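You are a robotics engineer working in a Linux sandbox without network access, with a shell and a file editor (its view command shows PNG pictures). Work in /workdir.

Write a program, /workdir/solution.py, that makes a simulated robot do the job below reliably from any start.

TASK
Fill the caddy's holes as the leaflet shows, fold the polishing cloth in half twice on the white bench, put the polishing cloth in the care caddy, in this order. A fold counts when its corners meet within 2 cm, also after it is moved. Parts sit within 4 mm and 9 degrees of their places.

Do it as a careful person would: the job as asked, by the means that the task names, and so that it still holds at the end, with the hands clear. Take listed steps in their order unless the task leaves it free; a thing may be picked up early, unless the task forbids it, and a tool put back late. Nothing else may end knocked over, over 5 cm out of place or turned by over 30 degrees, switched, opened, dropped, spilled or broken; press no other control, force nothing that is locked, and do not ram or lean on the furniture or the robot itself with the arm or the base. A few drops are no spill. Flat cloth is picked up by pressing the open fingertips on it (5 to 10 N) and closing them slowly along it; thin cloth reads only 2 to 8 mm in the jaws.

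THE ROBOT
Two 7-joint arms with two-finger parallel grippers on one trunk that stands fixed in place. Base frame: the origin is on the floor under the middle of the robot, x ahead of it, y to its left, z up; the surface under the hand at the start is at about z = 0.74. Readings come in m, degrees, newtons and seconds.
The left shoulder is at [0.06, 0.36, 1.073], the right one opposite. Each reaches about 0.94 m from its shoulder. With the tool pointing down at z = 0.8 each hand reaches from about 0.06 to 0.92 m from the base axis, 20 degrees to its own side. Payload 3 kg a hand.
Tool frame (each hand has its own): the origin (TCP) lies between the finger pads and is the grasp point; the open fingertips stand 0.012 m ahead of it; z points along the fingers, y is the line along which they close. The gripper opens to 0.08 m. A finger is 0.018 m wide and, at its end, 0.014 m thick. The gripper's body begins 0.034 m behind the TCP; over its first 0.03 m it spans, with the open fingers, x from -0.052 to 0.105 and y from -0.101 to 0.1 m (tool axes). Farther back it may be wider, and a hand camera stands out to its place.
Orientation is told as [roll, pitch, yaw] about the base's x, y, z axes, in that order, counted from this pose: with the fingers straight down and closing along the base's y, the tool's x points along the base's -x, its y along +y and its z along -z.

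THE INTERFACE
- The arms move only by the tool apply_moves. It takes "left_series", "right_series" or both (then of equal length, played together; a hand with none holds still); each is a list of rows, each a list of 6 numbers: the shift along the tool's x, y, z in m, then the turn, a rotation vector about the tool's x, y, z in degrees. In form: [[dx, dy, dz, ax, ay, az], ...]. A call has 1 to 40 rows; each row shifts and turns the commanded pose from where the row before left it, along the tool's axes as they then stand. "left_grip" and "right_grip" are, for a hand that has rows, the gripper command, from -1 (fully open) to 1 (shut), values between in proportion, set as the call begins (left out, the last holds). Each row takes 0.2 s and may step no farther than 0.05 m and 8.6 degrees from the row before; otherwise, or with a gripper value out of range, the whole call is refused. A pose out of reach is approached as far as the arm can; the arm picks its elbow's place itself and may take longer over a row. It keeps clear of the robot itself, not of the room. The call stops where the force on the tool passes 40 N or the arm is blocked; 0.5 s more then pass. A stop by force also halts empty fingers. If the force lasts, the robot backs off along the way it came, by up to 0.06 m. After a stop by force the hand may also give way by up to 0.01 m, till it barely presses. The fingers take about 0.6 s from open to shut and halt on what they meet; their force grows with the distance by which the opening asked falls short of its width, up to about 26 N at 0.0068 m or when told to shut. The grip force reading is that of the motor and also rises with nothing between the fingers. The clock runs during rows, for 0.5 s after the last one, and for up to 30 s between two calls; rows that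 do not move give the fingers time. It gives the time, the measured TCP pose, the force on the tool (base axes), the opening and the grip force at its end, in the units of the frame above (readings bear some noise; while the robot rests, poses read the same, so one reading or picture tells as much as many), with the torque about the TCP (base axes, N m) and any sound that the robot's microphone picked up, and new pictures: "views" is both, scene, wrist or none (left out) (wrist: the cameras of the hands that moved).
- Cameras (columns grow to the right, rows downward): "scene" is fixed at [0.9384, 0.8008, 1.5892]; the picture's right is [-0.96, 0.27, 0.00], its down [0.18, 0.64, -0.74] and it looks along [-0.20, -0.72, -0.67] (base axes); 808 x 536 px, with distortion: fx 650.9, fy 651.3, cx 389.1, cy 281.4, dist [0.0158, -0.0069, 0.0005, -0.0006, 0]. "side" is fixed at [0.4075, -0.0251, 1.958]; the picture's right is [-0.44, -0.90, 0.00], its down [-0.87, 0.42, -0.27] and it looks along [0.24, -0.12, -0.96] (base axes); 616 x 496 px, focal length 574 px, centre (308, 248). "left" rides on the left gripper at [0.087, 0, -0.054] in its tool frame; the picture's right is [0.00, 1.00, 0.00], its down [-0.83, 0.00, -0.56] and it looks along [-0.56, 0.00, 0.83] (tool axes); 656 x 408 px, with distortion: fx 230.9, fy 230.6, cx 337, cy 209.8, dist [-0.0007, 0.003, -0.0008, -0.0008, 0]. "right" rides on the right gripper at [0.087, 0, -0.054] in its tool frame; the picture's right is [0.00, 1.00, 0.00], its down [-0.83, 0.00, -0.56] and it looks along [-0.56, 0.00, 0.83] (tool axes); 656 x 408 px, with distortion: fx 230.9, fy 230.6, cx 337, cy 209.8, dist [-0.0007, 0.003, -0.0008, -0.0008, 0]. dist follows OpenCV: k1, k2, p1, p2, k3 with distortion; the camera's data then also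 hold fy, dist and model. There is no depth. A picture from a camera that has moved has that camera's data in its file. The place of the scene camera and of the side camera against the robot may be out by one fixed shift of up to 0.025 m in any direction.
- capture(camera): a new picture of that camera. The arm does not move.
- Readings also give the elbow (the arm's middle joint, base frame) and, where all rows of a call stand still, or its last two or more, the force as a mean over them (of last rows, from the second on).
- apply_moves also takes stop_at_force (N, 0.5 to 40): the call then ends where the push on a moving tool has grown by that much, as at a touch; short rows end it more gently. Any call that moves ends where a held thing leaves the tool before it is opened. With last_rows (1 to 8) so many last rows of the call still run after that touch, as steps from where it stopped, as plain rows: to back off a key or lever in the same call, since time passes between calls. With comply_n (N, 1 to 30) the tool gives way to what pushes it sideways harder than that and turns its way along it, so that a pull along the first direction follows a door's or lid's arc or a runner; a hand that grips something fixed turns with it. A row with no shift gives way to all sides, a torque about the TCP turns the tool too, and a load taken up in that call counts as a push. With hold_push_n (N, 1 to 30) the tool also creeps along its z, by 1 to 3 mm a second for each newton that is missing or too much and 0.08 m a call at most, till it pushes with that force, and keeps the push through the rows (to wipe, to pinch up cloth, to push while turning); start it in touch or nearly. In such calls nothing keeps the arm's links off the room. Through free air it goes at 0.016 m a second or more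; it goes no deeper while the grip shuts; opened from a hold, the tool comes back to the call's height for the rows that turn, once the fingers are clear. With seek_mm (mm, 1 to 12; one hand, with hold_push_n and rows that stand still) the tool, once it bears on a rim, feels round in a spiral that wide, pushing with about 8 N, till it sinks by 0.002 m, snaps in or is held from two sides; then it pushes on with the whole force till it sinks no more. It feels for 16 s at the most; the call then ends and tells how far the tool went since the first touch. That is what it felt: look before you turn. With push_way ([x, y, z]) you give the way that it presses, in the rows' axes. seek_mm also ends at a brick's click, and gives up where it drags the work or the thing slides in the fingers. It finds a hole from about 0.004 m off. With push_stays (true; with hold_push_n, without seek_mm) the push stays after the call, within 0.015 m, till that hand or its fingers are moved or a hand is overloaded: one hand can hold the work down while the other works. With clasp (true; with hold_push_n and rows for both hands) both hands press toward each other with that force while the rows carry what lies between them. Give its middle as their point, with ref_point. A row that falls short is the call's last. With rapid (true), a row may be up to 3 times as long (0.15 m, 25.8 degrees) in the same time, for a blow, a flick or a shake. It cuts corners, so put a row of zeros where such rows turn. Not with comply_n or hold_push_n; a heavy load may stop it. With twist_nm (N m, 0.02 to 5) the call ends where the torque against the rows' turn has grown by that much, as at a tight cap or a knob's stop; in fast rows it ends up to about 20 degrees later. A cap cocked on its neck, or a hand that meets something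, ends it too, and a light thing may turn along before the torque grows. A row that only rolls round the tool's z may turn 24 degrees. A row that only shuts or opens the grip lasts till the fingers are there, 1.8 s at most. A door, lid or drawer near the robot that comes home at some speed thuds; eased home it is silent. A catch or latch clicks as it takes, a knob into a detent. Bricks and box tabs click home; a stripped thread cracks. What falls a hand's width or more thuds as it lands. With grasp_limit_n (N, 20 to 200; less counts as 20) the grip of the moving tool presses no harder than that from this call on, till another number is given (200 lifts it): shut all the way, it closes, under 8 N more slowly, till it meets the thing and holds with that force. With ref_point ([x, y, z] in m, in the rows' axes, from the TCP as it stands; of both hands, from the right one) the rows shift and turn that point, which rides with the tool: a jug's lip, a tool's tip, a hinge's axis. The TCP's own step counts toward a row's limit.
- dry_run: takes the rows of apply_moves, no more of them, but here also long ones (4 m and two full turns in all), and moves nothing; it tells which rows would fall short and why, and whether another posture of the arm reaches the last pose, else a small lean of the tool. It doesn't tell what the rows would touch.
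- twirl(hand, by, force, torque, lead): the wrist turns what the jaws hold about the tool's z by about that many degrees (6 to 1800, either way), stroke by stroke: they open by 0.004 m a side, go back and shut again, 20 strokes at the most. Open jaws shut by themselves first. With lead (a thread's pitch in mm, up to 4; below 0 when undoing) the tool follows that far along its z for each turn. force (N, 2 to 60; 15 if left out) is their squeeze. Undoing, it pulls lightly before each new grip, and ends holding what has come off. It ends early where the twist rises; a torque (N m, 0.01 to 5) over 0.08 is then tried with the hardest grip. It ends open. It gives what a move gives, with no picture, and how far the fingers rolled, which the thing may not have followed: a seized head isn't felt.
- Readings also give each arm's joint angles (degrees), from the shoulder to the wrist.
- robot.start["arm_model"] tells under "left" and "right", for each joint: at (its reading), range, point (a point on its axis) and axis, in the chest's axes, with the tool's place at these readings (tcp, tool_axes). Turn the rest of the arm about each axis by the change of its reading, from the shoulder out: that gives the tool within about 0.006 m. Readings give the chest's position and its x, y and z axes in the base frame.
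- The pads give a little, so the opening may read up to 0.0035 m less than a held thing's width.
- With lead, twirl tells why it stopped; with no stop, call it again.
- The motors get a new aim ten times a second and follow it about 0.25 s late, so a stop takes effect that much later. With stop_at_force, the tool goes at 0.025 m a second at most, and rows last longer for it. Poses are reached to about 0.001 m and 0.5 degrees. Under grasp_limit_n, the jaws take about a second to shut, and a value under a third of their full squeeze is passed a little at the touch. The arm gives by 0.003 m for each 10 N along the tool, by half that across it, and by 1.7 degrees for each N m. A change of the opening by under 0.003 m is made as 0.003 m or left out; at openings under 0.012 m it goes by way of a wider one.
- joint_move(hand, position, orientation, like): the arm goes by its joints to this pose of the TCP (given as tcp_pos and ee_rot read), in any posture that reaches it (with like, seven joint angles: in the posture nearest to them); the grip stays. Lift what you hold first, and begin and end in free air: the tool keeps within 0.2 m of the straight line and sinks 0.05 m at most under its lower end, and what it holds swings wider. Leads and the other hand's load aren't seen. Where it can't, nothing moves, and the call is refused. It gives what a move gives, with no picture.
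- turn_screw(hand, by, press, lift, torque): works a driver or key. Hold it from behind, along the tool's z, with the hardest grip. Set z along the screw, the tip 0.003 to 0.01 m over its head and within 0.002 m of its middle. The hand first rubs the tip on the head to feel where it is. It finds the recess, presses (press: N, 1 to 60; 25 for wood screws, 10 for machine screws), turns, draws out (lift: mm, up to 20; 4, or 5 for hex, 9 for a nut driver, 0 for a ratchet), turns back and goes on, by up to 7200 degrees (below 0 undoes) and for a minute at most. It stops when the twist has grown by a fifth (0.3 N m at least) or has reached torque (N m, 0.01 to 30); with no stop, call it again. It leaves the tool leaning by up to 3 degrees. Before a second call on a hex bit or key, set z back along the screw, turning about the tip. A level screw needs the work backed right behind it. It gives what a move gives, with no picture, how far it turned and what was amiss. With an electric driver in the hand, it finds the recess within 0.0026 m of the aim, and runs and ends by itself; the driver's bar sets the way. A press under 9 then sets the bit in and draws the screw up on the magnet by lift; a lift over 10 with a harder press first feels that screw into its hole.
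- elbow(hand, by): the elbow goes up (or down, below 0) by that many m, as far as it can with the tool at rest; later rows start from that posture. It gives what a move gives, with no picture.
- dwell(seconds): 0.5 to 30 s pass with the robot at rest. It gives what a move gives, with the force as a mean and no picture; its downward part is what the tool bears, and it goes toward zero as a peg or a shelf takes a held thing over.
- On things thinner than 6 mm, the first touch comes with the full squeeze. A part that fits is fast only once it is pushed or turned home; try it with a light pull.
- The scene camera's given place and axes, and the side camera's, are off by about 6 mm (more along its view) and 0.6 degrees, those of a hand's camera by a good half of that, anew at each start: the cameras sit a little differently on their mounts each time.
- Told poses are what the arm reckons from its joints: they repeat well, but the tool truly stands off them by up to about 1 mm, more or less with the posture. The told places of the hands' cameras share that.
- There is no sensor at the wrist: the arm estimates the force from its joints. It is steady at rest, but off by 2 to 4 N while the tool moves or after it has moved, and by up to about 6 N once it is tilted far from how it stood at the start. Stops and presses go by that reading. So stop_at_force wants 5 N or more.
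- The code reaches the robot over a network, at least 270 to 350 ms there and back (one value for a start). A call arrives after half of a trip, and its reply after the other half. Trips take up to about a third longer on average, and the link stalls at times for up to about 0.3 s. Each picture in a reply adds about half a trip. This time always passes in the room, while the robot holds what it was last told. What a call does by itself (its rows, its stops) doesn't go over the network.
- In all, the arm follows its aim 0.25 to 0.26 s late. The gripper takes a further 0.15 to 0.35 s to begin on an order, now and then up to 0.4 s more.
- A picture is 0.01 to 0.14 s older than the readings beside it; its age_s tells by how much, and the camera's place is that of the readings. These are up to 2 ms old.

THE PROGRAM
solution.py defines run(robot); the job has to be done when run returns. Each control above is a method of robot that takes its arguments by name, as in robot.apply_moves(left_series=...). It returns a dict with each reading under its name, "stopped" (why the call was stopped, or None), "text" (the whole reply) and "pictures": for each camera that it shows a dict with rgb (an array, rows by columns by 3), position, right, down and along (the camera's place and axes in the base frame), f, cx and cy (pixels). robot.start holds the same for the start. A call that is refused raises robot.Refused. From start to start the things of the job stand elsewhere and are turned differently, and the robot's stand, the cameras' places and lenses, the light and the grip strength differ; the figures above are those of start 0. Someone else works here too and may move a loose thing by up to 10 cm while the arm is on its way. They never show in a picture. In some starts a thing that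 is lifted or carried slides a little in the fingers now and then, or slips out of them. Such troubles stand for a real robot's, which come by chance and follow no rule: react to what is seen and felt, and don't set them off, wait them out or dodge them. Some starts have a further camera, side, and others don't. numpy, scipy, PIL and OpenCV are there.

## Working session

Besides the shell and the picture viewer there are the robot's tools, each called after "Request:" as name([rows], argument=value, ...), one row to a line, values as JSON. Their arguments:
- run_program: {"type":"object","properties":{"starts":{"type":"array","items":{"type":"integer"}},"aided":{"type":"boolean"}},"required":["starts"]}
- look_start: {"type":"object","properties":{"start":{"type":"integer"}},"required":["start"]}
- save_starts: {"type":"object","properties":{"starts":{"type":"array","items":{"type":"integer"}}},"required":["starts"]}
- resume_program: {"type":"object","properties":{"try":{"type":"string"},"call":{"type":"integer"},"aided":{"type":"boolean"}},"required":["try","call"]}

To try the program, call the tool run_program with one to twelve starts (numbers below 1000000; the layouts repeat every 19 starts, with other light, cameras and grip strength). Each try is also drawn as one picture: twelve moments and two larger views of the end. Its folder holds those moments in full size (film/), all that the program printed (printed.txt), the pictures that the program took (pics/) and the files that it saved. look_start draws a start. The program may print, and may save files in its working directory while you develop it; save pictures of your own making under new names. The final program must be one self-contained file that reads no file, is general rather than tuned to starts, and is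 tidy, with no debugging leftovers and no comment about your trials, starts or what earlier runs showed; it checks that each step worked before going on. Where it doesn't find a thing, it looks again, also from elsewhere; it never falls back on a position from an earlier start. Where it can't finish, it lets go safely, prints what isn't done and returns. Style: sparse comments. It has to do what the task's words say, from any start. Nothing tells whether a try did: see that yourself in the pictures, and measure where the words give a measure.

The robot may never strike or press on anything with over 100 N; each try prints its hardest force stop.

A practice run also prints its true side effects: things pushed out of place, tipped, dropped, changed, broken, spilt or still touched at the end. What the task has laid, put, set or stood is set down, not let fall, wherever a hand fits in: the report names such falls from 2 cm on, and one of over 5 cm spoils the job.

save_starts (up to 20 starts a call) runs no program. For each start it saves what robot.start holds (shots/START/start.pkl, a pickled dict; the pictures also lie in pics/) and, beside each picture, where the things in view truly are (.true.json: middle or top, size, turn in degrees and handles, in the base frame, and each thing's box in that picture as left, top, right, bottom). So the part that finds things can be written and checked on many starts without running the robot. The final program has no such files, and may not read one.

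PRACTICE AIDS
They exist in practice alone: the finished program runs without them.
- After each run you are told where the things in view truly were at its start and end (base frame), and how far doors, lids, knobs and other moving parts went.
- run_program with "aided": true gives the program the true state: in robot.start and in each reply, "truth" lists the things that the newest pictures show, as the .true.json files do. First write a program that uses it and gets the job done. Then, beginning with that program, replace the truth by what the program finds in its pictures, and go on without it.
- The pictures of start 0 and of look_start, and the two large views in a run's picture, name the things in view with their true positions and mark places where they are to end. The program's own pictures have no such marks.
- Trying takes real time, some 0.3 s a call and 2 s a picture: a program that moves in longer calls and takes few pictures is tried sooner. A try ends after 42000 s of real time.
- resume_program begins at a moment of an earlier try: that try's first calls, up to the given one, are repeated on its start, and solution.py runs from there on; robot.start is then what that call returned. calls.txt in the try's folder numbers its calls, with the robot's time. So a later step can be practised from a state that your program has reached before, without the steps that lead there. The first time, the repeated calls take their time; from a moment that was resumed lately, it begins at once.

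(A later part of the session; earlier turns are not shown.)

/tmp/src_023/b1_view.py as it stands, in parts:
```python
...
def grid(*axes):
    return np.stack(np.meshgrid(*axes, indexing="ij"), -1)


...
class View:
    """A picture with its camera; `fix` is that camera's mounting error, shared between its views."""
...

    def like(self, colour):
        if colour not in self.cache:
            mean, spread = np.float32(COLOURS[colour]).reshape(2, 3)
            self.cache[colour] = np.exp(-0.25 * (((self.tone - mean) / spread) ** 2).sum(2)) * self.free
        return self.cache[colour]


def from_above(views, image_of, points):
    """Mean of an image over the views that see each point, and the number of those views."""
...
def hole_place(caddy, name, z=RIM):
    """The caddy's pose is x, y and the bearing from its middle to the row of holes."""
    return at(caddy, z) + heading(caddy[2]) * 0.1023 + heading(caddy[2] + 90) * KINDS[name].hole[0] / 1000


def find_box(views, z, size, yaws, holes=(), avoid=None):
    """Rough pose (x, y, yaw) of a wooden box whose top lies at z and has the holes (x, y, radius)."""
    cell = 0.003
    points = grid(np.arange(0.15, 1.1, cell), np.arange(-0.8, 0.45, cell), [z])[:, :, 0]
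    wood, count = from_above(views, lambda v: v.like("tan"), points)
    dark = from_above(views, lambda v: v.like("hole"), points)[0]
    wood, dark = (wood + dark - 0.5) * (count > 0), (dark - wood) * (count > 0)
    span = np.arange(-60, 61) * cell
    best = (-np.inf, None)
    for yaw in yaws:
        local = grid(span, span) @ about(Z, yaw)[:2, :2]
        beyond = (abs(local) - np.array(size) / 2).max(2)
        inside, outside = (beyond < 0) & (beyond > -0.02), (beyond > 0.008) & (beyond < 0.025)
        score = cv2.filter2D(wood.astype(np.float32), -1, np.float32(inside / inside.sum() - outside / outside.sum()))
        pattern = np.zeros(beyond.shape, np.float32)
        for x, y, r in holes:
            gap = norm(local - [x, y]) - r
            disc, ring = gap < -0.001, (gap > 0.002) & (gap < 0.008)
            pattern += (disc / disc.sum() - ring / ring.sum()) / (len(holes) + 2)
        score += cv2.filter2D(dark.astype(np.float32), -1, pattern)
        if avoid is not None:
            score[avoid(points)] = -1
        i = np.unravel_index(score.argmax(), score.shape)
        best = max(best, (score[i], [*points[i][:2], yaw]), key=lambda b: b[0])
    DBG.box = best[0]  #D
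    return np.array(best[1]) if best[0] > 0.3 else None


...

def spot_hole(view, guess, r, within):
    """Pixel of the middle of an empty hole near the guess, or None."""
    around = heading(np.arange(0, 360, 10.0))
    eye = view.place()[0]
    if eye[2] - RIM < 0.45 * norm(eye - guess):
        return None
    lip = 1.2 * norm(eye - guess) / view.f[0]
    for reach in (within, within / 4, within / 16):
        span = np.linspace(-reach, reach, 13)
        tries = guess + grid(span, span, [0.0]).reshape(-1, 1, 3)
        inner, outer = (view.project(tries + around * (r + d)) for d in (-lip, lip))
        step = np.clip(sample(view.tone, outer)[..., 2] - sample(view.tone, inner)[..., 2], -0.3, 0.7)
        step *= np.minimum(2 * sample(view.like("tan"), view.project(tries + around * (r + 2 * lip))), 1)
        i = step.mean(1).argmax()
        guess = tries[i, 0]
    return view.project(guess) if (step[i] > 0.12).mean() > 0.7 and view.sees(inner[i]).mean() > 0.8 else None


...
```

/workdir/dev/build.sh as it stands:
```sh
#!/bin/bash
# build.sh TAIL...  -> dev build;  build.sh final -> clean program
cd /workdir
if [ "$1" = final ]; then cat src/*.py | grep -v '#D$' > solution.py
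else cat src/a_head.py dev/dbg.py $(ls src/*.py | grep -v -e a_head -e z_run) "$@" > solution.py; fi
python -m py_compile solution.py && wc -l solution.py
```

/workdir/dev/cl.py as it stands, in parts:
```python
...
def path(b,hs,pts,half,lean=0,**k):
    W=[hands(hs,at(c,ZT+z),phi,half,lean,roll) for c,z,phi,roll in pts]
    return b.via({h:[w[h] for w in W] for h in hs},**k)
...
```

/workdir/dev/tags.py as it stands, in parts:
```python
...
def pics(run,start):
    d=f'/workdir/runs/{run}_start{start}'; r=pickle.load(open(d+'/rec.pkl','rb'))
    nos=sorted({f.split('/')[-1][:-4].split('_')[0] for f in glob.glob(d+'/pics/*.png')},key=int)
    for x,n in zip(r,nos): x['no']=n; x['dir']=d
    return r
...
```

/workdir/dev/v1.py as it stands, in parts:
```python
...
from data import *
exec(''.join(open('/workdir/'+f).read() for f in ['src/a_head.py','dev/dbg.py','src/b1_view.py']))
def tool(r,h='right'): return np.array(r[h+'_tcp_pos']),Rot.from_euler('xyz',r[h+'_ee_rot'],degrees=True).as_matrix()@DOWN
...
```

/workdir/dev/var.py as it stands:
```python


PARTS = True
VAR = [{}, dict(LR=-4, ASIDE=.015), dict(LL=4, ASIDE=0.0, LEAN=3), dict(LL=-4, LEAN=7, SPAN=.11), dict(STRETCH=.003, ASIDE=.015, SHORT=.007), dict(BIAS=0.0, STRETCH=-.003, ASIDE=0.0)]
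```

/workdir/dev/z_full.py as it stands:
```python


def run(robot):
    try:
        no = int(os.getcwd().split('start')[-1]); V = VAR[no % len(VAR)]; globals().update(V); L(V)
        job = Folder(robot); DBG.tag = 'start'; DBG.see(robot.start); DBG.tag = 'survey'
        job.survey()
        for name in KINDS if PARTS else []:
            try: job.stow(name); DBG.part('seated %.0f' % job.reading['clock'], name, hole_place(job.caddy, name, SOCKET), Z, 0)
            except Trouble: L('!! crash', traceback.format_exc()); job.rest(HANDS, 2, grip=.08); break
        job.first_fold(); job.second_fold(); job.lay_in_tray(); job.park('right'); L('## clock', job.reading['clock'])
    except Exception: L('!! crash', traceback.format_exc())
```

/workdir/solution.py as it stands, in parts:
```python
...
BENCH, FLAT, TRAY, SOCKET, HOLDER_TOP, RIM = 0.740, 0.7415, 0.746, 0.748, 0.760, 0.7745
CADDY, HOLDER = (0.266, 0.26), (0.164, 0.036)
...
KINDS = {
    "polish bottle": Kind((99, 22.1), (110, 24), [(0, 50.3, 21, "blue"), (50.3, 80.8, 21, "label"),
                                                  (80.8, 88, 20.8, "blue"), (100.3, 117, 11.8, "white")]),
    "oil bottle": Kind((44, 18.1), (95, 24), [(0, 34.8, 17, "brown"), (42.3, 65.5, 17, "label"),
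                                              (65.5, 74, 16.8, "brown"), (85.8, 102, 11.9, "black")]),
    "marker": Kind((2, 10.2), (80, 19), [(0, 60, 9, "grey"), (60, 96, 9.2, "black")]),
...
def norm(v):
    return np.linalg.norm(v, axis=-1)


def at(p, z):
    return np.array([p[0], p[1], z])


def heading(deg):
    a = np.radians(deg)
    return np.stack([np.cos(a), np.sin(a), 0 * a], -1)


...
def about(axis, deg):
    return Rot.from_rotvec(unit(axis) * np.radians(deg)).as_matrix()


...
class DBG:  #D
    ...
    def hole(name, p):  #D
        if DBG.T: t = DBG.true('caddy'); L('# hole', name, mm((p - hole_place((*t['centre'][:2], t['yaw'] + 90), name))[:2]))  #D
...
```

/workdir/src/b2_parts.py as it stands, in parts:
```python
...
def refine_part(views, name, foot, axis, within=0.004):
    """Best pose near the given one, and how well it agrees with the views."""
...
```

View /workdir/v/a.png

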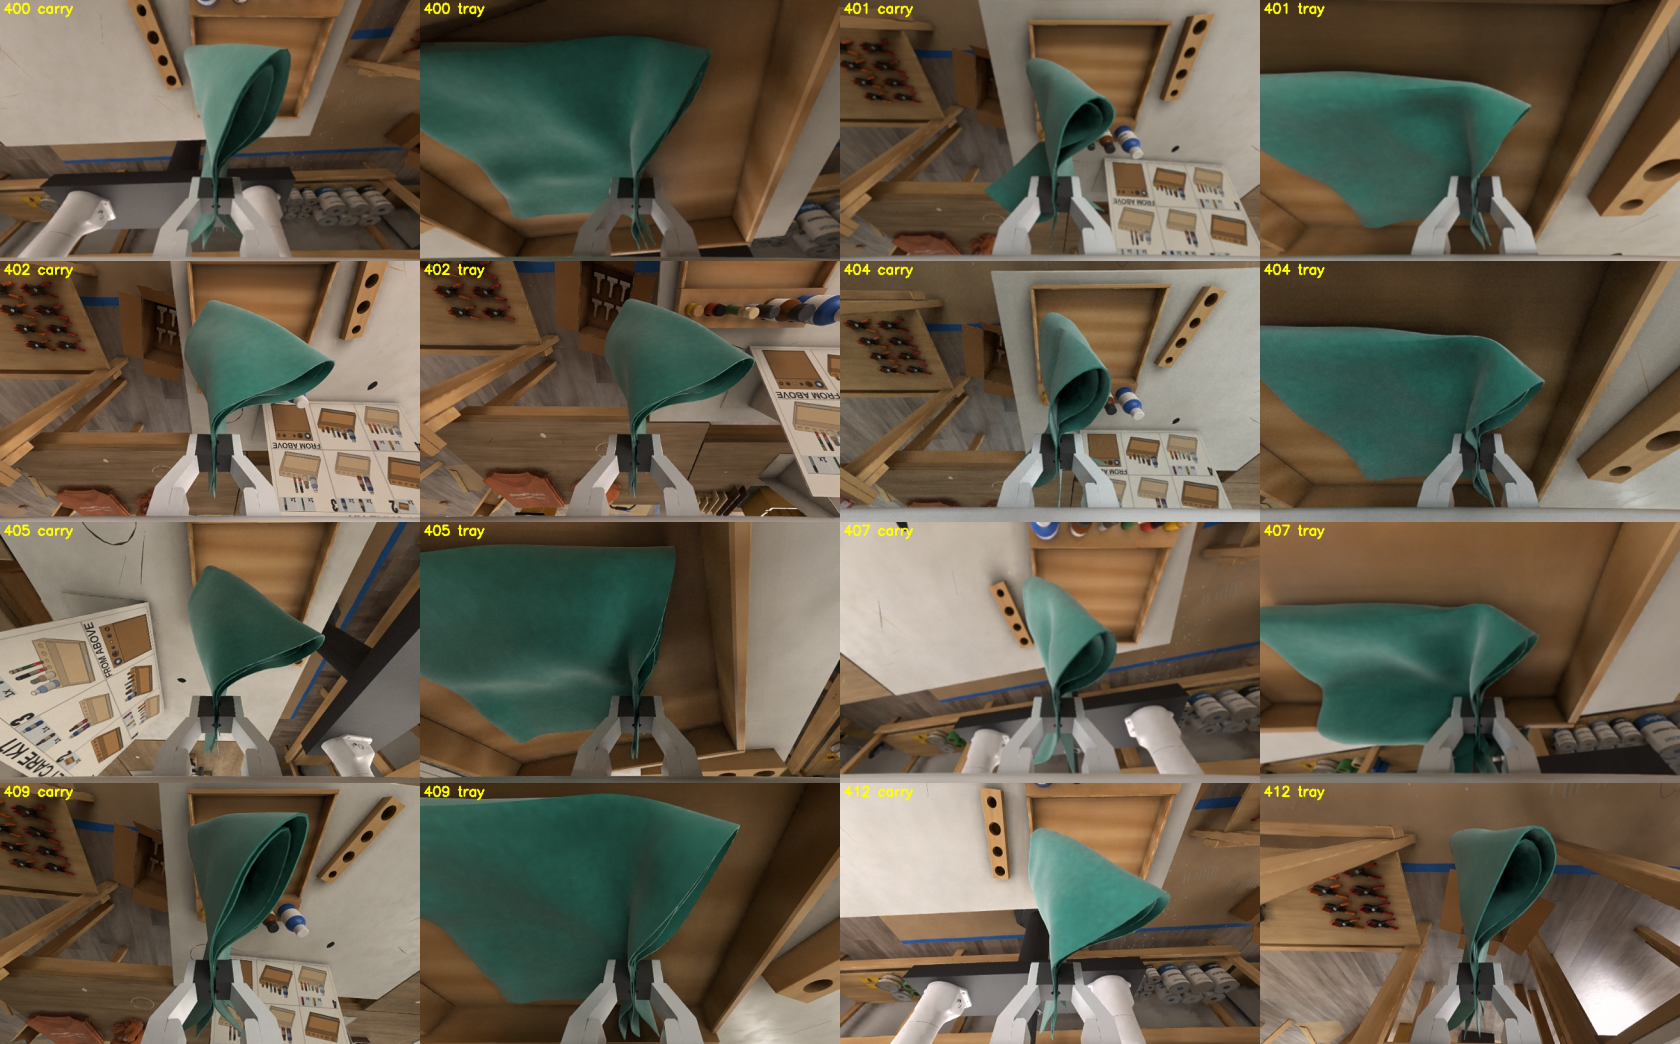

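```bash
cd /workdir; python - <<'E'
s=open('src/b1_view.py').read()
a=s.index('def find_box'); b=s.index('def spot_hole')
s=s[:a]+'''def find_box(views, z, size, last=None, holes=(), beside=None):
    """Rough pose (x, y, yaw) of a wooden box whose top lies at z and has the holes (x, y, radius), or None.

    With its last pose given it is sought near there, and that pose is kept unless another fits clearly better.
    """
    cell = 0.003
    points = grid(np.arange(0.15, 1.1, cell), np.arange(-0.8, 0.45, cell), [z])[:, :, 0]
    wood = from_above(views, lambda v: (v.like("tan") + v.like("hole") - 0.5) * v.bare(), points)[0]
    dark = from_above(views, lambda v: v.like("hole") - v.like("tan"), points)[0]
    barred = np.zeros(wood.shape, bool) if last is None else norm(points - at(last, z)) > 0.12
    if beside is not None:
        barred |= (abs((points - at(beside, 0)) @ about(Z, beside[2])[:, :2]) < 0.145).all(-1)
    span = np.arange(-60, 61) * cell
    found = []
    for yaw in np.arange(-180, 180, 2.0) if last is None else last[2] + np.arange(-30, 31, 2.0):
        local = grid(span, span) @ about(Z, yaw)[:2, :2]
        beyond = (abs(local) - np.array(size) / 2).max(2)
        inside, outside = (beyond < 0) & (beyond > -0.02), (beyond > 0.008) & (beyond < 0.025)
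        score = cv2.filter2D(wood, -1, np.float32(inside / inside.sum() - outside / outside.sum()))
        pattern = np.zeros(beyond.shape, np.float32)
        for x, y, r in holes:
            gap = norm(local - [x, y]) - r
            disc, ring = gap < -0.001, (gap > 0.002) & (gap < 0.008)
            pattern += (disc / disc.sum() - ring / ring.sum()) / (len(holes) + 2)
        score = np.where(barred, -1, score + cv2.filter2D(dark, -1, pattern))
        found.append((score.max(), np.r_[points.reshape(-1, 3)[score.argmax(), :2], yaw]))
        if last is not None and yaw == last[2]:
            found.append((score[norm(points - at(last, z)) < 0.008].max() + 0.08, last))
            DBG.old = found[-1][0]  #D
    score, pose = max(found, key=lambda f: f[0])
    DBG.box = score  #D
    return pose if score > 0.3 else last


def rough_caddy(views, empty, last=None):
    return find_box(views, RIM, CADDY, last, [(*hole_place((0, 0, 0), name)[:2], KINDS[name].hole[1] / 1000) for name in empty])


'''+s[b:]
s=s.replace('''    def like(self, colour):''','''    def green(self):
        red, blue = self.tone[..., 0], self.tone[..., 1]
        return (red < -0.13) & (blue < 0.15 - 0.2 * red) & (blue > -0.25)

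    def bare(self):
        return cv2.erode(np.float32(~self.green()), np.ones((5, 5)))

    def like(self, colour):''')
open('src/b1_view.py','w').write(s)
E
cat > dev/v13.py <<'E'
import sys,json,cv2,numpy as np,importlib.util,os,time
sys.path.insert(0,'/workdir/dev'); os.chdir('/tmp')
from tags import pics
sp=importlib.util.spec_from_file_location('s','/workdir/solution.py'); m=importlib.util.module_from_spec(sp); sp.loader.exec_module(m)
def view(x,h='right'):
    p=dict(x['pics'][h]); p['rgb']=cv2.imread(f"{x['dir']}/pics/{x['no']}_{h}.png")[...,::-1]
    R=m.Rot.from_euler('xyz',x[h+'_ee_rot'],degrees=True).as_matrix()@m.DOWN
    return m.View(p,np.zeros(6),(np.array(x[h+'_tcp_pos']),R),x[h+'_grip_width'])
if __name__=='__main__':
  rng=np.random.default_rng(0)
  for s in (400,401,402,404,405,407,409,412,415):
    r=pics('024',s); c=[x for x in r if x['tag']=='carry'][0]; t=c['truth']['care caddy']; T=np.r_[t['centre'][:2],t['yaw']+90]; h=c['truth']['marker holder']; H=np.r_[h['centre'][:2],h['yaw']+90]
    for nm,V in (('carry',[view(c)]),('filled',[view(x) for x in r if x['tag']=='filled'])):
        o=[]
        for k in range(4):
            last=T+np.r_[m.heading(rng.uniform(0,360))[:2]*(.002,.03,.06,.09)[k],0]; g=m.rough_caddy(V,[],last)
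            o.append(('same' if g is last else np.round((g-T)*[1000,1000,1]).astype(int).tolist(),round(float(m.DBG.box),2),round(float(m.DBG.old),2)))
        g=m.find_box(V,m.HOLDER_TOP,m.HOLDER,H,beside=T)
        print(s,nm,*o,g is H)
E
dev/build.sh dev/var.py dev/z_full.py; python dev/v13.py
```

```text
1357 solution.py
400 carry ('same', 0.46, 0.46) ([-50, 5, 2], 0.45, 0.2) ([-50, 5, 2], 0.45, 0.3) ([1, 2, -2], 0.39, 0.27) True
400 filled ('same', 0.88, 0.88) ([1, 2, 0], 0.8, 0.44) ([1, 2, 0], 0.8, 0.11) ([1, 2, 0], 0.8, 0.42) True
401 carry ('same', 0.73, 0.73) ([0, -6, 0], 0.65, 0.48) ([0, -6, 0], 0.65, 0.25) ([0, -6, 0], 0.65, 0.24) True
401 filled ('same', 0.84, 0.84) ([3, 3, 0], 0.76, 0.54) ([3, 3, 0], 0.76, 0.32) ([3, 3, 0], 0.76, 0.22) True
402 carry ('same', 0.49, 0.49) ([8, 1, 2], 0.41, 0.29) ([8, 1, 2], 0.41, 0.21) ([8, 1, 2], 0.41, 0.06) True
402 filled ('same', 0.69, 0.69) ([2, 4, 0], 0.61, 0.38) ([2, 4, 0], 0.61, 0.26) ([2, 4, 0], 0.61, 0.29) True
404 carry ('same', 0.76, 0.76) ([3, -5, 0], 0.68, 0.05) ([3, -5, 0], 0.68, 0.36) ([3, -5, 0], 0.68, 0.32) True
404 filled ('same', 0.75, 0.75) ([6, 4, 0], 0.68, 0.15) ([6, 4, 0], 0.68, 0.02) ([6, 4, 0], 0.68, 0.19) True
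405 carry ([5, 65, -2], 0.49, 0.36) ([5, 65, -2], 0.49, 0.33) ([5, 65, -2], 0.49, 0.11) ([5, 65, -2], 0.49, 0.17) True
405 filled ('same', 0.79, 0.79) ([-7, -4, -2], 0.71, 0.41) ([-7, -4, -2], 0.71, 0.17) ([-7, -4, -2], 0.71, 0.11) True
407 carry ([-47, 15, 2], 0.49, 0.4) ([-47, 15, 2], 0.49, 0.25) ([-47, 15, 2], 0.49, 0.24) ([-47, 15, 2], 0.49, 0.28) True
407 filled ('same', 0.81, 0.81) ([4, 3, 0], 0.73, 0.41) ([4, 3, 0], 0.73, 0.5) ([4, 3, 0], 0.73, 0.23) True
409 carry ('same', 0.64, 0.64) ([2, -5, 0], 0.56, 0.41) ([2, -5, 0], 0.56, 0.1) ([2, -5, 0], 0.56, 0.24) True
409 filled ('same', 0.86, 0.86) ([5, 1, 0], 0.78, 0.56) ([5, 1, 0], 0.78, 0.06) ([5, 1, 0], 0.78, 0.15) True
412 carry ([-51, 6, 0], 0.49, 0.37) ([-51, 6, 0], 0.49, 0.06) ([-51, 6, 0], 0.49, 0.16) ([-33, 9, -4], 0.33, 0.09) True
412 filled ('same', 0.87, 0.87) ([6, 3, 2], 0.8, 0.56) ([6, 3, 2], 0.8, 0.06) ([6, 3, 2], 0.8, 0.03) True
415 carry ([54, 3, 0], 0.47, 0.43) ([54, 3, 0], 0.47, 0.26) ([54, 3, 0], 0.47, 0.06) ([54, 3, 0], 0.47, -0.01) False
415 filled ('same', 0.79, 0.79) ([-6, 9, -2], 0.72, 0.41) ([-6, 9, -2], 0.72, 0.0) ([-6, 9, -2], 0.72, 0.18) True
```

```bash
cd /workdir; cat > dev/v14.py <<'E'
from v13 import *
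for s in (400,401,402,404,405,407,409,411,412,414,415,416):
    r=pics('024',s); F=[x for x in r if x['tag']=='filled']; t=F[0]['truth']['care caddy']; T=np.r_[t['centre'][:2],t['yaw']+90]; V=[view(x) for x in F]
    S=[view(x) for x in r if x['tag']=='survey'][:5]
    print(s,[[round(float(m.refine_part(W,n,m.hole_place(T,n,m.SOCKET),m.Z,.004)[2]),2) for n in m.KINDS] for W in (V,S)])
E
cd dev; python v14.py; cd ..; grep -h -E "^# (held \(|plan|locate|hover marker)|left the" runs/024_start405/log.txt | sed -n 7,40p | sed 's/np.float64//; s/F \[.*\] w/w/' | cut -c1-120
```

```text
400 [[0.56, 0.54, 0.54, 0.58, 0.43, 0.45], [0.06, 0.16, 0.06, 0.12, 0.08, 0.21]]
401 [[0.5, 0.46, 0.5, 0.46, 0.4, 0.45], [0.05, 0.14, 0.07, 0.14, 0.08, 0.18]]
402 [[0.42, 0.4, 0.48, 0.46, 0.33, 0.35], [0.09, 0.18, 0.1, 0.13, 0.09, 0.17]]
404 [[0.53, 0.47, 0.44, 0.44, 0.41, 0.44], [0.06, 0.17, 0.09, 0.13, 0.09, 0.25]]
405 [[0.47, 0.4, 0.41, 0.49, 0.42, 0.45], [0.06, 0.17, 0.06, 0.09, 0.09, 0.2]]
407 [[0.56, 0.53, 0.5, 0.5, 0.43, 0.47], [0.11, 0.18, 0.05, 0.13, 0.08, 0.27]]
409 [[0.53, 0.46, 0.52, 0.55, 0.48, 0.52], [0.05, 0.12, 0.03, 0.12, 0.08, 0.19]]
411 [[0.47, 0.45, 0.48, 0.51, 0.48, 0.47], [0.04, 0.13, 0.03, 0.1, 0.07, 0.22]]
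412 [[0.61, 0.54, 0.59, 0.57, 0.52, 0.52], [0.07, 0.18, 0.04, 0.14, 0.09, 0.25]]
414 [[0.54, 0.5, 0.51, 0.55, 0.47, 0.46], [0.06, 0.13, 0.02, 0.14, 0.08, 0.26]]
415 [[0.43, 0.46, 0.43, 0.53, 0.47, 0.49], [0.03, 0.15, 0.03, 0.16, 0.07, 0.21]]
416 [[0.49, 0.39, 0.43, 0.46, 0.34, 0.37], [0.06, 0.16, 0.04, 0.11, 0.07, 0.14]]
# plan polish bottle right 0 110.0 0.049 0.049 [ 0.7229 -0.4827  0.748 ]
# held (-1.0, (-1.1), 0, 0.76, 0.69) polish bottle ([-1.8, 0.1, 0.8], 0) 1.0 0
# plan oil bottle right 12 95.0 0.049 0.049 [ 0.6694 -0.4839  0.748 ]
# held (1.0, (0.0), 0, 0.47, 0.43) oil bottle ([-1.0, 1.1, -0.6], 0) 1.0 0
# plan marker right 12 80.0 0.049 0.048 [ 0.6275 -0.4858  0.748 ]
# hover marker ([-0.9, 1.5, 0.0], 0) 1.0 0.61
  carry marker r [0.6446, -0.4824, 0.9504] [0.1, -12.1, 2.4] w 0.0 112.8 J [4, 13, -16, 125, 13, 31, -24] !! stopped in 
# locate marker ([-1.2, 0.7, 0.0], 0) 1.0 0.46
# plan marker right 12 80.0 0.049 0.048 [ 0.6267 -0.4877  0.748 ]
# hover marker ([-1.2, 1.9, 0.0], 0) 1.0 0.55
  carry marker r [0.6209, -0.4325, 0.9324] [-0.1, -12.0, -12.3] w 0.0 145.8 J [20, 11, -27, 132, 8, 26, 0] !! stopped in
# locate marker ([-1.9, 0.1, 0.0], 0) 1.0 0.48
# plan marker right 12 80.0 0.049 0.048 [ 0.6263 -0.4875  0.748 ]
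# hover marker ([-1.4, 1.2, 0.0], 0) 1.0 0.55
# held (1.0, (0.0), 0, 0.71, 0.67) marker ([-1.7, 0.1, -1.6], 1) 1.0 0
# plan brush right 12 77.0 0.049 0.049 [ 0.5911 -0.4878  0.748 ]
# held (1.0, (0.0), 0, 0.63, 0.61) brush ([-0.6, 0.6, -0.6], 0) 1.0 0
# plan red crayon right 32 51.0 0.047 0.038 [ 0.5553 -0.4898  0.748 ]
# held (2.0, (0.0), 0, 0.61, 0.51) red crayon ([-0.3, 0.4, -1.5], 1) 1.0 0
# plan yellow crayon right 0 51.0 0.049 0.044 [ 0.517  -0.4909  0.748 ]
# held (1.0, (0.0), 0, 0.41, 0.37) yellow crayon ([-0.1, 0.2, -1.2], 1) 1.0 0
```

```bash
cd /workdir; ls; ls src dev; wc -l src/*; cat dev/build.sh; cat src/a_head.py src/b1_view.py
```

```text
__pycache__
dev
pics
runs
shots
solution.py
src
start0
v
dev:
base.py
build.sh
cl.py
cl2.py
col.py
data.py
dbg.py
dik.py
e10.py
e11.py
e12.py
e13.py
e14.py
e15.py
e16.py
e17.py
e18.py
e2.py
e3.py
e4.py
e5.py
e6.py
e7.py
e8.py
e9.py
edge.py
fake.py
fake2.py
geo.py
k1.py
k2.py
k3.py
k4.py
kin.py
lay.py
mc.py
mont.py
ov.py
p1.py
p2.py
prof.py
rep.py
rep.sh
sh2.py
show.py
t1.py
tags.py
v1.py
v10.py
v11.py
v12.py
v13.py
v14.py
v2.py
v3.py
v4.py
v5.py
v6.py
v7.py
v8.py
v9.py
var.py
wave.py
z_full.py
z_parts.py

src:
a_head.py
b1_view.py
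b2_parts.py
b3_cloth.py
c_arms.py
d_bench.py
e_fill.py
f_cloth.py
   86 src/a_head.py
  172 src/b1_view.py
  211 src/b2_parts.py
   51 src/b3_cloth.py
  104 src/c_arms.py
  172 src/d_bench.py
  239 src/e_fill.py
  263 src/f_cloth.py
 1298 total
#!/bin/bash
# build.sh TAIL...  -> dev build;  build.sh final -> clean program
cd /workdir
if [ "$1" = final ]; then cat src/*.py | grep -v '#D$' > solution.py
else cat src/a_head.py dev/dbg.py $(ls src/*.py | grep -v -e a_head -e z_run) "$@" > solution.py; fi
python -m py_compile solution.py && wc -l solution.py
"""Fill the care caddy, fold the polishing cloth twice and lay it in the caddy's tray."""
from collections import namedtuple

import cv2
import numpy as np
from scipy import ndimage
from scipy.optimize import least_squares
from scipy.spatial.transform import Rotation as Rot

X, Y, Z = np.eye(3)
DOWN = np.diag([-1.0, 1.0, -1.0])
HANDS = ("left", "right")
SHOULDER = {"left": np.array([0.06, 0.36, 1.073]), "right": np.array([0.06, -0.36, 1.073])}
BENCH, FLAT, TRAY, SOCKET, HOLDER_TOP, RIM = 0.740, 0.7415, 0.746, 0.748, 0.760, 0.7745
CADDY, HOLDER = (0.266, 0.26), (0.164, 0.036)
TIP, CAMERA = 0.012, np.array([0.087, 0, -0.054])
LEAFLET_SLOPE = 0.635

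# Low and high corners of boxes in tool axes that cover a shut finger and the rest of the hand.
FINGER = np.array([[(-10, 0, -12), (-11, 0, -40)], [(10, 16, 12), (11, 28, -12)]]) / 1000
BODY = np.array([[(-24, -102, -55), (-33, -104, -110), (-53, -23, -110), (0, -20, -110), (-70, -70, -280)],
                 [(24, 102, -34), (33, 104, -50), (0, 23, -38), (107, 20, -35), (70, 70, -110)]]) / 1000

# Lengths in mm. hole: place along the row and radius; hold: grip height and width;
# bands: from, to, radius and colour.
Kind = namedtuple("Kind", "hole hold bands")
KINDS = {
    "polish bottle": Kind((99, 22.1), (110, 24), [(0, 50.3, 21, "blue"), (50.3, 80.8, 21, "label"),
                                                  (80.8, 88, 20.8, "blue"), (100.3, 117, 11.8, "white")]),
    "oil bottle": Kind((44, 18.1), (95, 24), [(0, 34.8, 17, "brown"), (42.3, 65.5, 17, "label"),
                                              (65.5, 74, 16.8, "brown"), (85.8, 102, 11.9, "black")]),
    "marker": Kind((2, 10.2), (80, 19), [(0, 60, 9, "grey"), (60, 96, 9.2, "black")]),
    "brush": Kind((-34, 8.2), (77, 15), [(0, 71, 6.9, "green"), (87.6, 102.3, 7.3, "cream")]),
    "red crayon": Kind((-70, 11.2), (51, 20), [(0, 58, 10, "red"), (58, 72, 8.4, "black")]),
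    "yellow crayon": Kind((-108, 11.2), (51, 20), [(0, 58, 10, "yellow"), (58, 72, 8.4, "tan")]),
}


class Trouble(Exception):
    pass


def unit(v):
    return v / np.maximum(np.linalg.norm(v, axis=-1, keepdims=True), 1e-9)


def norm(v):
    return np.linalg.norm(v, axis=-1)


def at(p, z):
    return np.array([p[0], p[1], z])


def heading(deg):
    a = np.radians(deg)
    return np.stack([np.cos(a), np.sin(a), 0 * a], -1)


def bearing(v):
    return np.degrees(np.arctan2(v[1], v[0]))


def wrap(deg):
    return (deg + 180) % 360 - 180


def about(axis, deg):
    return Rot.from_rotvec(unit(axis) * np.radians(deg)).as_matrix()


def ori(yaw, lean=0.0):
    """Tool axes; a positive lean tips the fingers away from the camera's side."""
    return Rot.from_euler("yz", [-lean, yaw], degrees=True).as_matrix() @ DOWN


def angle_between(a, b):
    return np.degrees(Rot.from_matrix(a.T @ b).magnitude())


def height(name):
    return KINDS[name].bands[-1][1] / 1000


def radius(name):
    return KINDS[name].bands[0][2] / 1000


# Mean and spread of log(red/green), log(blue/green) and log brightness, against the bench's white.
COLOURS = {
    "blue": (-0.45, 0.55, -0.2, 0.25, 0.25, 0.7), "brown": (0.40, -0.28, -0.75, 0.14, 0.17, 0.55),
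    "black": (0.02, 0.02, -1.7, 0.14, 0.15, 0.65), "label": (0.01, -0.01, 0.0, 0.08, 0.09, 0.45),
    "white": (0.0, 0.02, 0.1, 0.07, 0.08, 0.4), "grey": (0.02, 0.0, -0.35, 0.07, 0.08, 0.35),
    "green": (-0.58, -0.43, -0.65, 0.25, 0.18, 0.55), "cream": (0.12, -0.22, 0.0, 0.07, 0.10, 0.35),
    "red": (0.92, -0.1, -0.4, 0.28, 0.2, 0.6), "yellow": (0.23, -1.1, -0.1, 0.14, 0.33, 0.55),
    "tan": (0.26, -0.43, -0.2, 0.08, 0.13, 0.4), "hole": (0.31, -0.44, -1.5, 0.16, 0.25, 0.65),
    "cloth": (-0.55, -0.04, -0.34, 0.2, 0.1, 0.4),
}


def grid(*axes):
    return np.stack(np.meshgrid(*axes, indexing="ij"), -1)


def sample(image, uv):
    flat = uv.reshape(-1, 2).astype(np.float32)
    padded = np.resize(flat, (-(-len(flat) // 1024), 1024, 2))
    values = cv2.remap(image, padded, None, cv2.INTER_LINEAR)
    return values.reshape(-1, *image.shape[2:])[:len(flat)].reshape(uv.shape[:-1] + image.shape[2:])


class View:
    """A picture with its camera; `fix` is that camera's mounting error, shared between its views."""

    def __init__(self, picture, fix, tool=None, opening=0.08):
        self.fix, self.tool, self.cache = fix, tool, {}
        self.given = np.array(picture["position"], float)
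        self.axes = Rot.from_matrix(np.array([picture[k] for k in ("right", "down", "along")]).T).as_matrix()
        self.f = np.array([picture["f"], picture.get("fy", picture["f"])])
        self.middle = np.array([picture["cx"], picture["cy"]])
        self.dist = np.array(picture.get("dist", np.zeros(5)), float)
        rgb = picture["rgb"].astype(np.float32)
        self.free = np.zeros(rgb.shape[:2], np.float32)
        self.free[3:-3, 3:-3] = 1
        if tool is not None:
            for side in (-1, 1):
                corners = [[x, side * (opening / 2 + y), z] for x in (-0.011, 0.011)
                           for y, z in ((-0.001, 0.013), (0.016, 0.013), (-0.001, -0.012), (0.004, -0.05), (0.032, -0.05))]
                outline = cv2.convexHull(self.project(tool[0] + corners @ tool[1].T).astype(np.int32))
                cv2.fillConvexPoly(self.free, outline, 0)
        spots = self.project(grid(np.arange(0.3, 1.0, 0.008), np.arange(-0.5, 0.5, 0.008), [BENCH]))
        seen = sample(rgb, spots)[self.sees(spots)]
        seen = seen[seen.max(1) < 1.38 * seen.min(1)]
        white = np.median(seen[seen[:, 1] >= np.percentile(seen[:, 1], 40)], 0) if len(seen) > 30 else np.full(3, 160)
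        self.rgb = (rgb / white).astype(np.float32)
        log = np.log(cv2.GaussianBlur(self.rgb, (0, 0), 0.6) + 0.04)
        self.tone = np.dstack([log[..., 0] - log[..., 1], log[..., 2] - log[..., 1], log.max(2)])

    def place(self, fix=None):
        fix = self.fix if fix is None else fix
        return self.given + self.axes @ fix[:3], self.axes @ Rot.from_rotvec(fix[3:]).as_matrix()

    def project(self, points, fix=None):
        eye, axes = self.place(fix)
        q = (points - eye) @ axes
        x, y = (np.clip(q[..., i] / np.maximum(q[..., 2], 1e-4), -2.5, 2.5) for i in (0, 1))
        k1, k2, p1, p2, k3 = self.dist
        r2 = x * x + y * y
        k = 1 + r2 * (k1 + r2 * (k2 + r2 * k3))
        bent = [x * k + 2 * p1 * x * y + p2 * (r2 + 2 * x * x), y * k + 2 * p2 * x * y + p1 * (r2 + 2 * y * y)]
        return np.where(q[..., 2:] > 0.01, np.stack(bent, -1) * self.f + self.middle, -99)

    def rays(self, uv):
        flat = cv2.undistortPoints(((uv - self.middle) / self.f).reshape(-1, 1, 2), np.eye(3), self.dist)[:, 0]
        return unit(np.c_[flat, np.ones(len(flat))] @ self.place()[1].T)

    def sees(self, uv):
        return sample(self.free, uv) > 0.99

    def green(self):
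        red, blue = self.tone[..., 0], self.tone[..., 1]
        return (red < -0.13) & (blue < 0.15 - 0.2 * red) & (blue > -0.25)

    def bare(self):
        return cv2.erode(np.float32(~self.green()), np.ones((5, 5)))

    def like(self, colour):
        if colour not in self.cache:
            mean, spread = np.float32(COLOURS[colour]).reshape(2, 3)
            self.cache[colour] = np.exp(-0.25 * (((self.tone - mean) / spread) ** 2).sum(2)) * self.free
        return self.cache[colour]


def from_above(views, image_of, points):
    """Mean of an image over the views that see each point, and the number of those views."""
    total, count = 0, 0
    for view in views:
        uv = view.project(points)
        seen = view.sees(uv)
        total, count = total + sample(image_of(view), uv) * seen, count + seen
    return (total / np.maximum(count, 1)).astype(np.float32), count


def hole_place(caddy, name, z=RIM):
    """The caddy's pose is x, y and the bearing from its middle to the row of holes."""
    return at(caddy, z) + heading(caddy[2]) * 0.1023 + heading(caddy[2] + 90) * KINDS[name].hole[0] / 1000


def find_box(views, z, size, last=None, holes=(), beside=None):
    """Rough pose (x, y, yaw) of a wooden box whose top lies at z and has the holes (x, y, radius), or None.

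    With its last pose given it is sought near there, and that pose is kept unless another fits clearly better.
    """
    cell = 0.003
    points = grid(np.arange(0.15, 1.1, cell), np.arange(-0.8, 0.45, cell), [z])[:, :, 0]
    wood = from_above(views, lambda v: (v.like("tan") + v.like("hole") - 0.5) * v.bare(), points)[0]
    dark = from_above(views, lambda v: v.like("hole") - v.like("tan"), points)[0]
    barred = np.zeros(wood.shape, bool) if last is None else norm(points - at(last, z)) > 0.12
    if beside is not None:
        barred |= (abs((points - at(beside, 0)) @ about(Z, beside[2])[:, :2]) < 0.145).all(-1)
    span = np.arange(-60, 61) * cell
    found = []
    for yaw in np.arange(-180, 180, 2.0) if last is None else last[2] + np.arange(-30, 31, 2.0):
        local = grid(span, span) @ about(Z, yaw)[:2, :2]
        beyond = (abs(local) - np.array(size) / 2).max(2)
        inside, outside = (beyond < 0) & (beyond > -0.02), (beyond > 0.008) & (beyond < 0.025)
        score = cv2.filter2D(wood, -1, np.float32(inside / inside.sum() - outside / outside.sum()))
        pattern = np.zeros(beyond.shape, np.float32)
        for x, y, r in holes:
            gap = norm(local - [x, y]) - r
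            disc, ring = gap < -0.001, (gap > 0.002) & (gap < 0.008)
            pattern += (disc / disc.sum() - ring / ring.sum()) / (len(holes) + 2)
        score = np.where(barred, -1, score + cv2.filter2D(dark, -1, pattern))
        found.append((score.max(), np.r_[points.reshape(-1, 3)[score.argmax(), :2], yaw]))
        if last is not None and yaw == last[2]:
            found.append((score[norm(points - at(last, z)) < 0.008].max() + 0.08, last))
            DBG.old = found[-1][0]  #D
    score, pose = max(found, key=lambda f: f[0])
    DBG.box = score  #D
    return pose if score > 0.3 else last


def rough_caddy(views, empty, last=None):
    return find_box(views, RIM, CADDY, last, [(*hole_place((0, 0, 0), name)[:2], KINDS[name].hole[1] / 1000) for name in empty])


def spot_hole(view, guess, r, within):
    """Pixel of the middle of an empty hole near the guess, or None."""
    around = heading(np.arange(0, 360, 10.0))
    eye = view.place()[0]
    if eye[2] - RIM < 0.45 * norm(eye - guess):
        return None
    lip = 1.2 * norm(eye - guess) / view.f[0]
    for reach in (within, within / 4, within / 16):
        span = np.linspace(-reach, reach, 13)
        tries = guess + grid(span, span, [0.0]).reshape(-1, 1, 3)
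        inner, outer = (view.project(tries + around * (r + d)) for d in (-lip, lip))
        step = np.clip(sample(view.tone, outer)[..., 2] - sample(view.tone, inner)[..., 2], -0.3, 0.7)
        step *= np.minimum(2 * sample(view.like("tan"), view.project(tries + around * (r + 2 * lip))), 1)
        i = step.mean(1).argmax()
        guess = tries[i, 0]
    return view.project(guess) if (step[i] > 0.12).mean() > 0.7 and view.sees(inner[i]).mean() > 0.8 else None


def fit_caddy(sightings, caddy, fix=None):
    """Caddy pose from hole sightings (view, name, pixel); with `fix`, the camera's mounting too."""
    def misses(x):
        mount = x[3:] if fix is not None else None
        seen = [(v.project(hole_place(x, n), mount) - uv) / (0.3 + 0.12 / norm(v.given - hole_place(x, n)))
                for v, n, uv in sightings]
        return np.concatenate(seen + [[(x[2] - caddy[2]) / 2], x[3:] / np.repeat([0.004, 0.007], 3)[:len(x) - 3]])

    start = np.r_[caddy, [] if fix is None else fix]
    x = least_squares(misses, start, loss="soft_l1", x_scale=np.where(np.arange(len(start)) == 2, 1, 0.004)).x
    DBG.res = misses(x)[:2 * len(sightings)]  #D
    if fix is not None:
        fix[:] = x[3:]
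    return x[:3]
```

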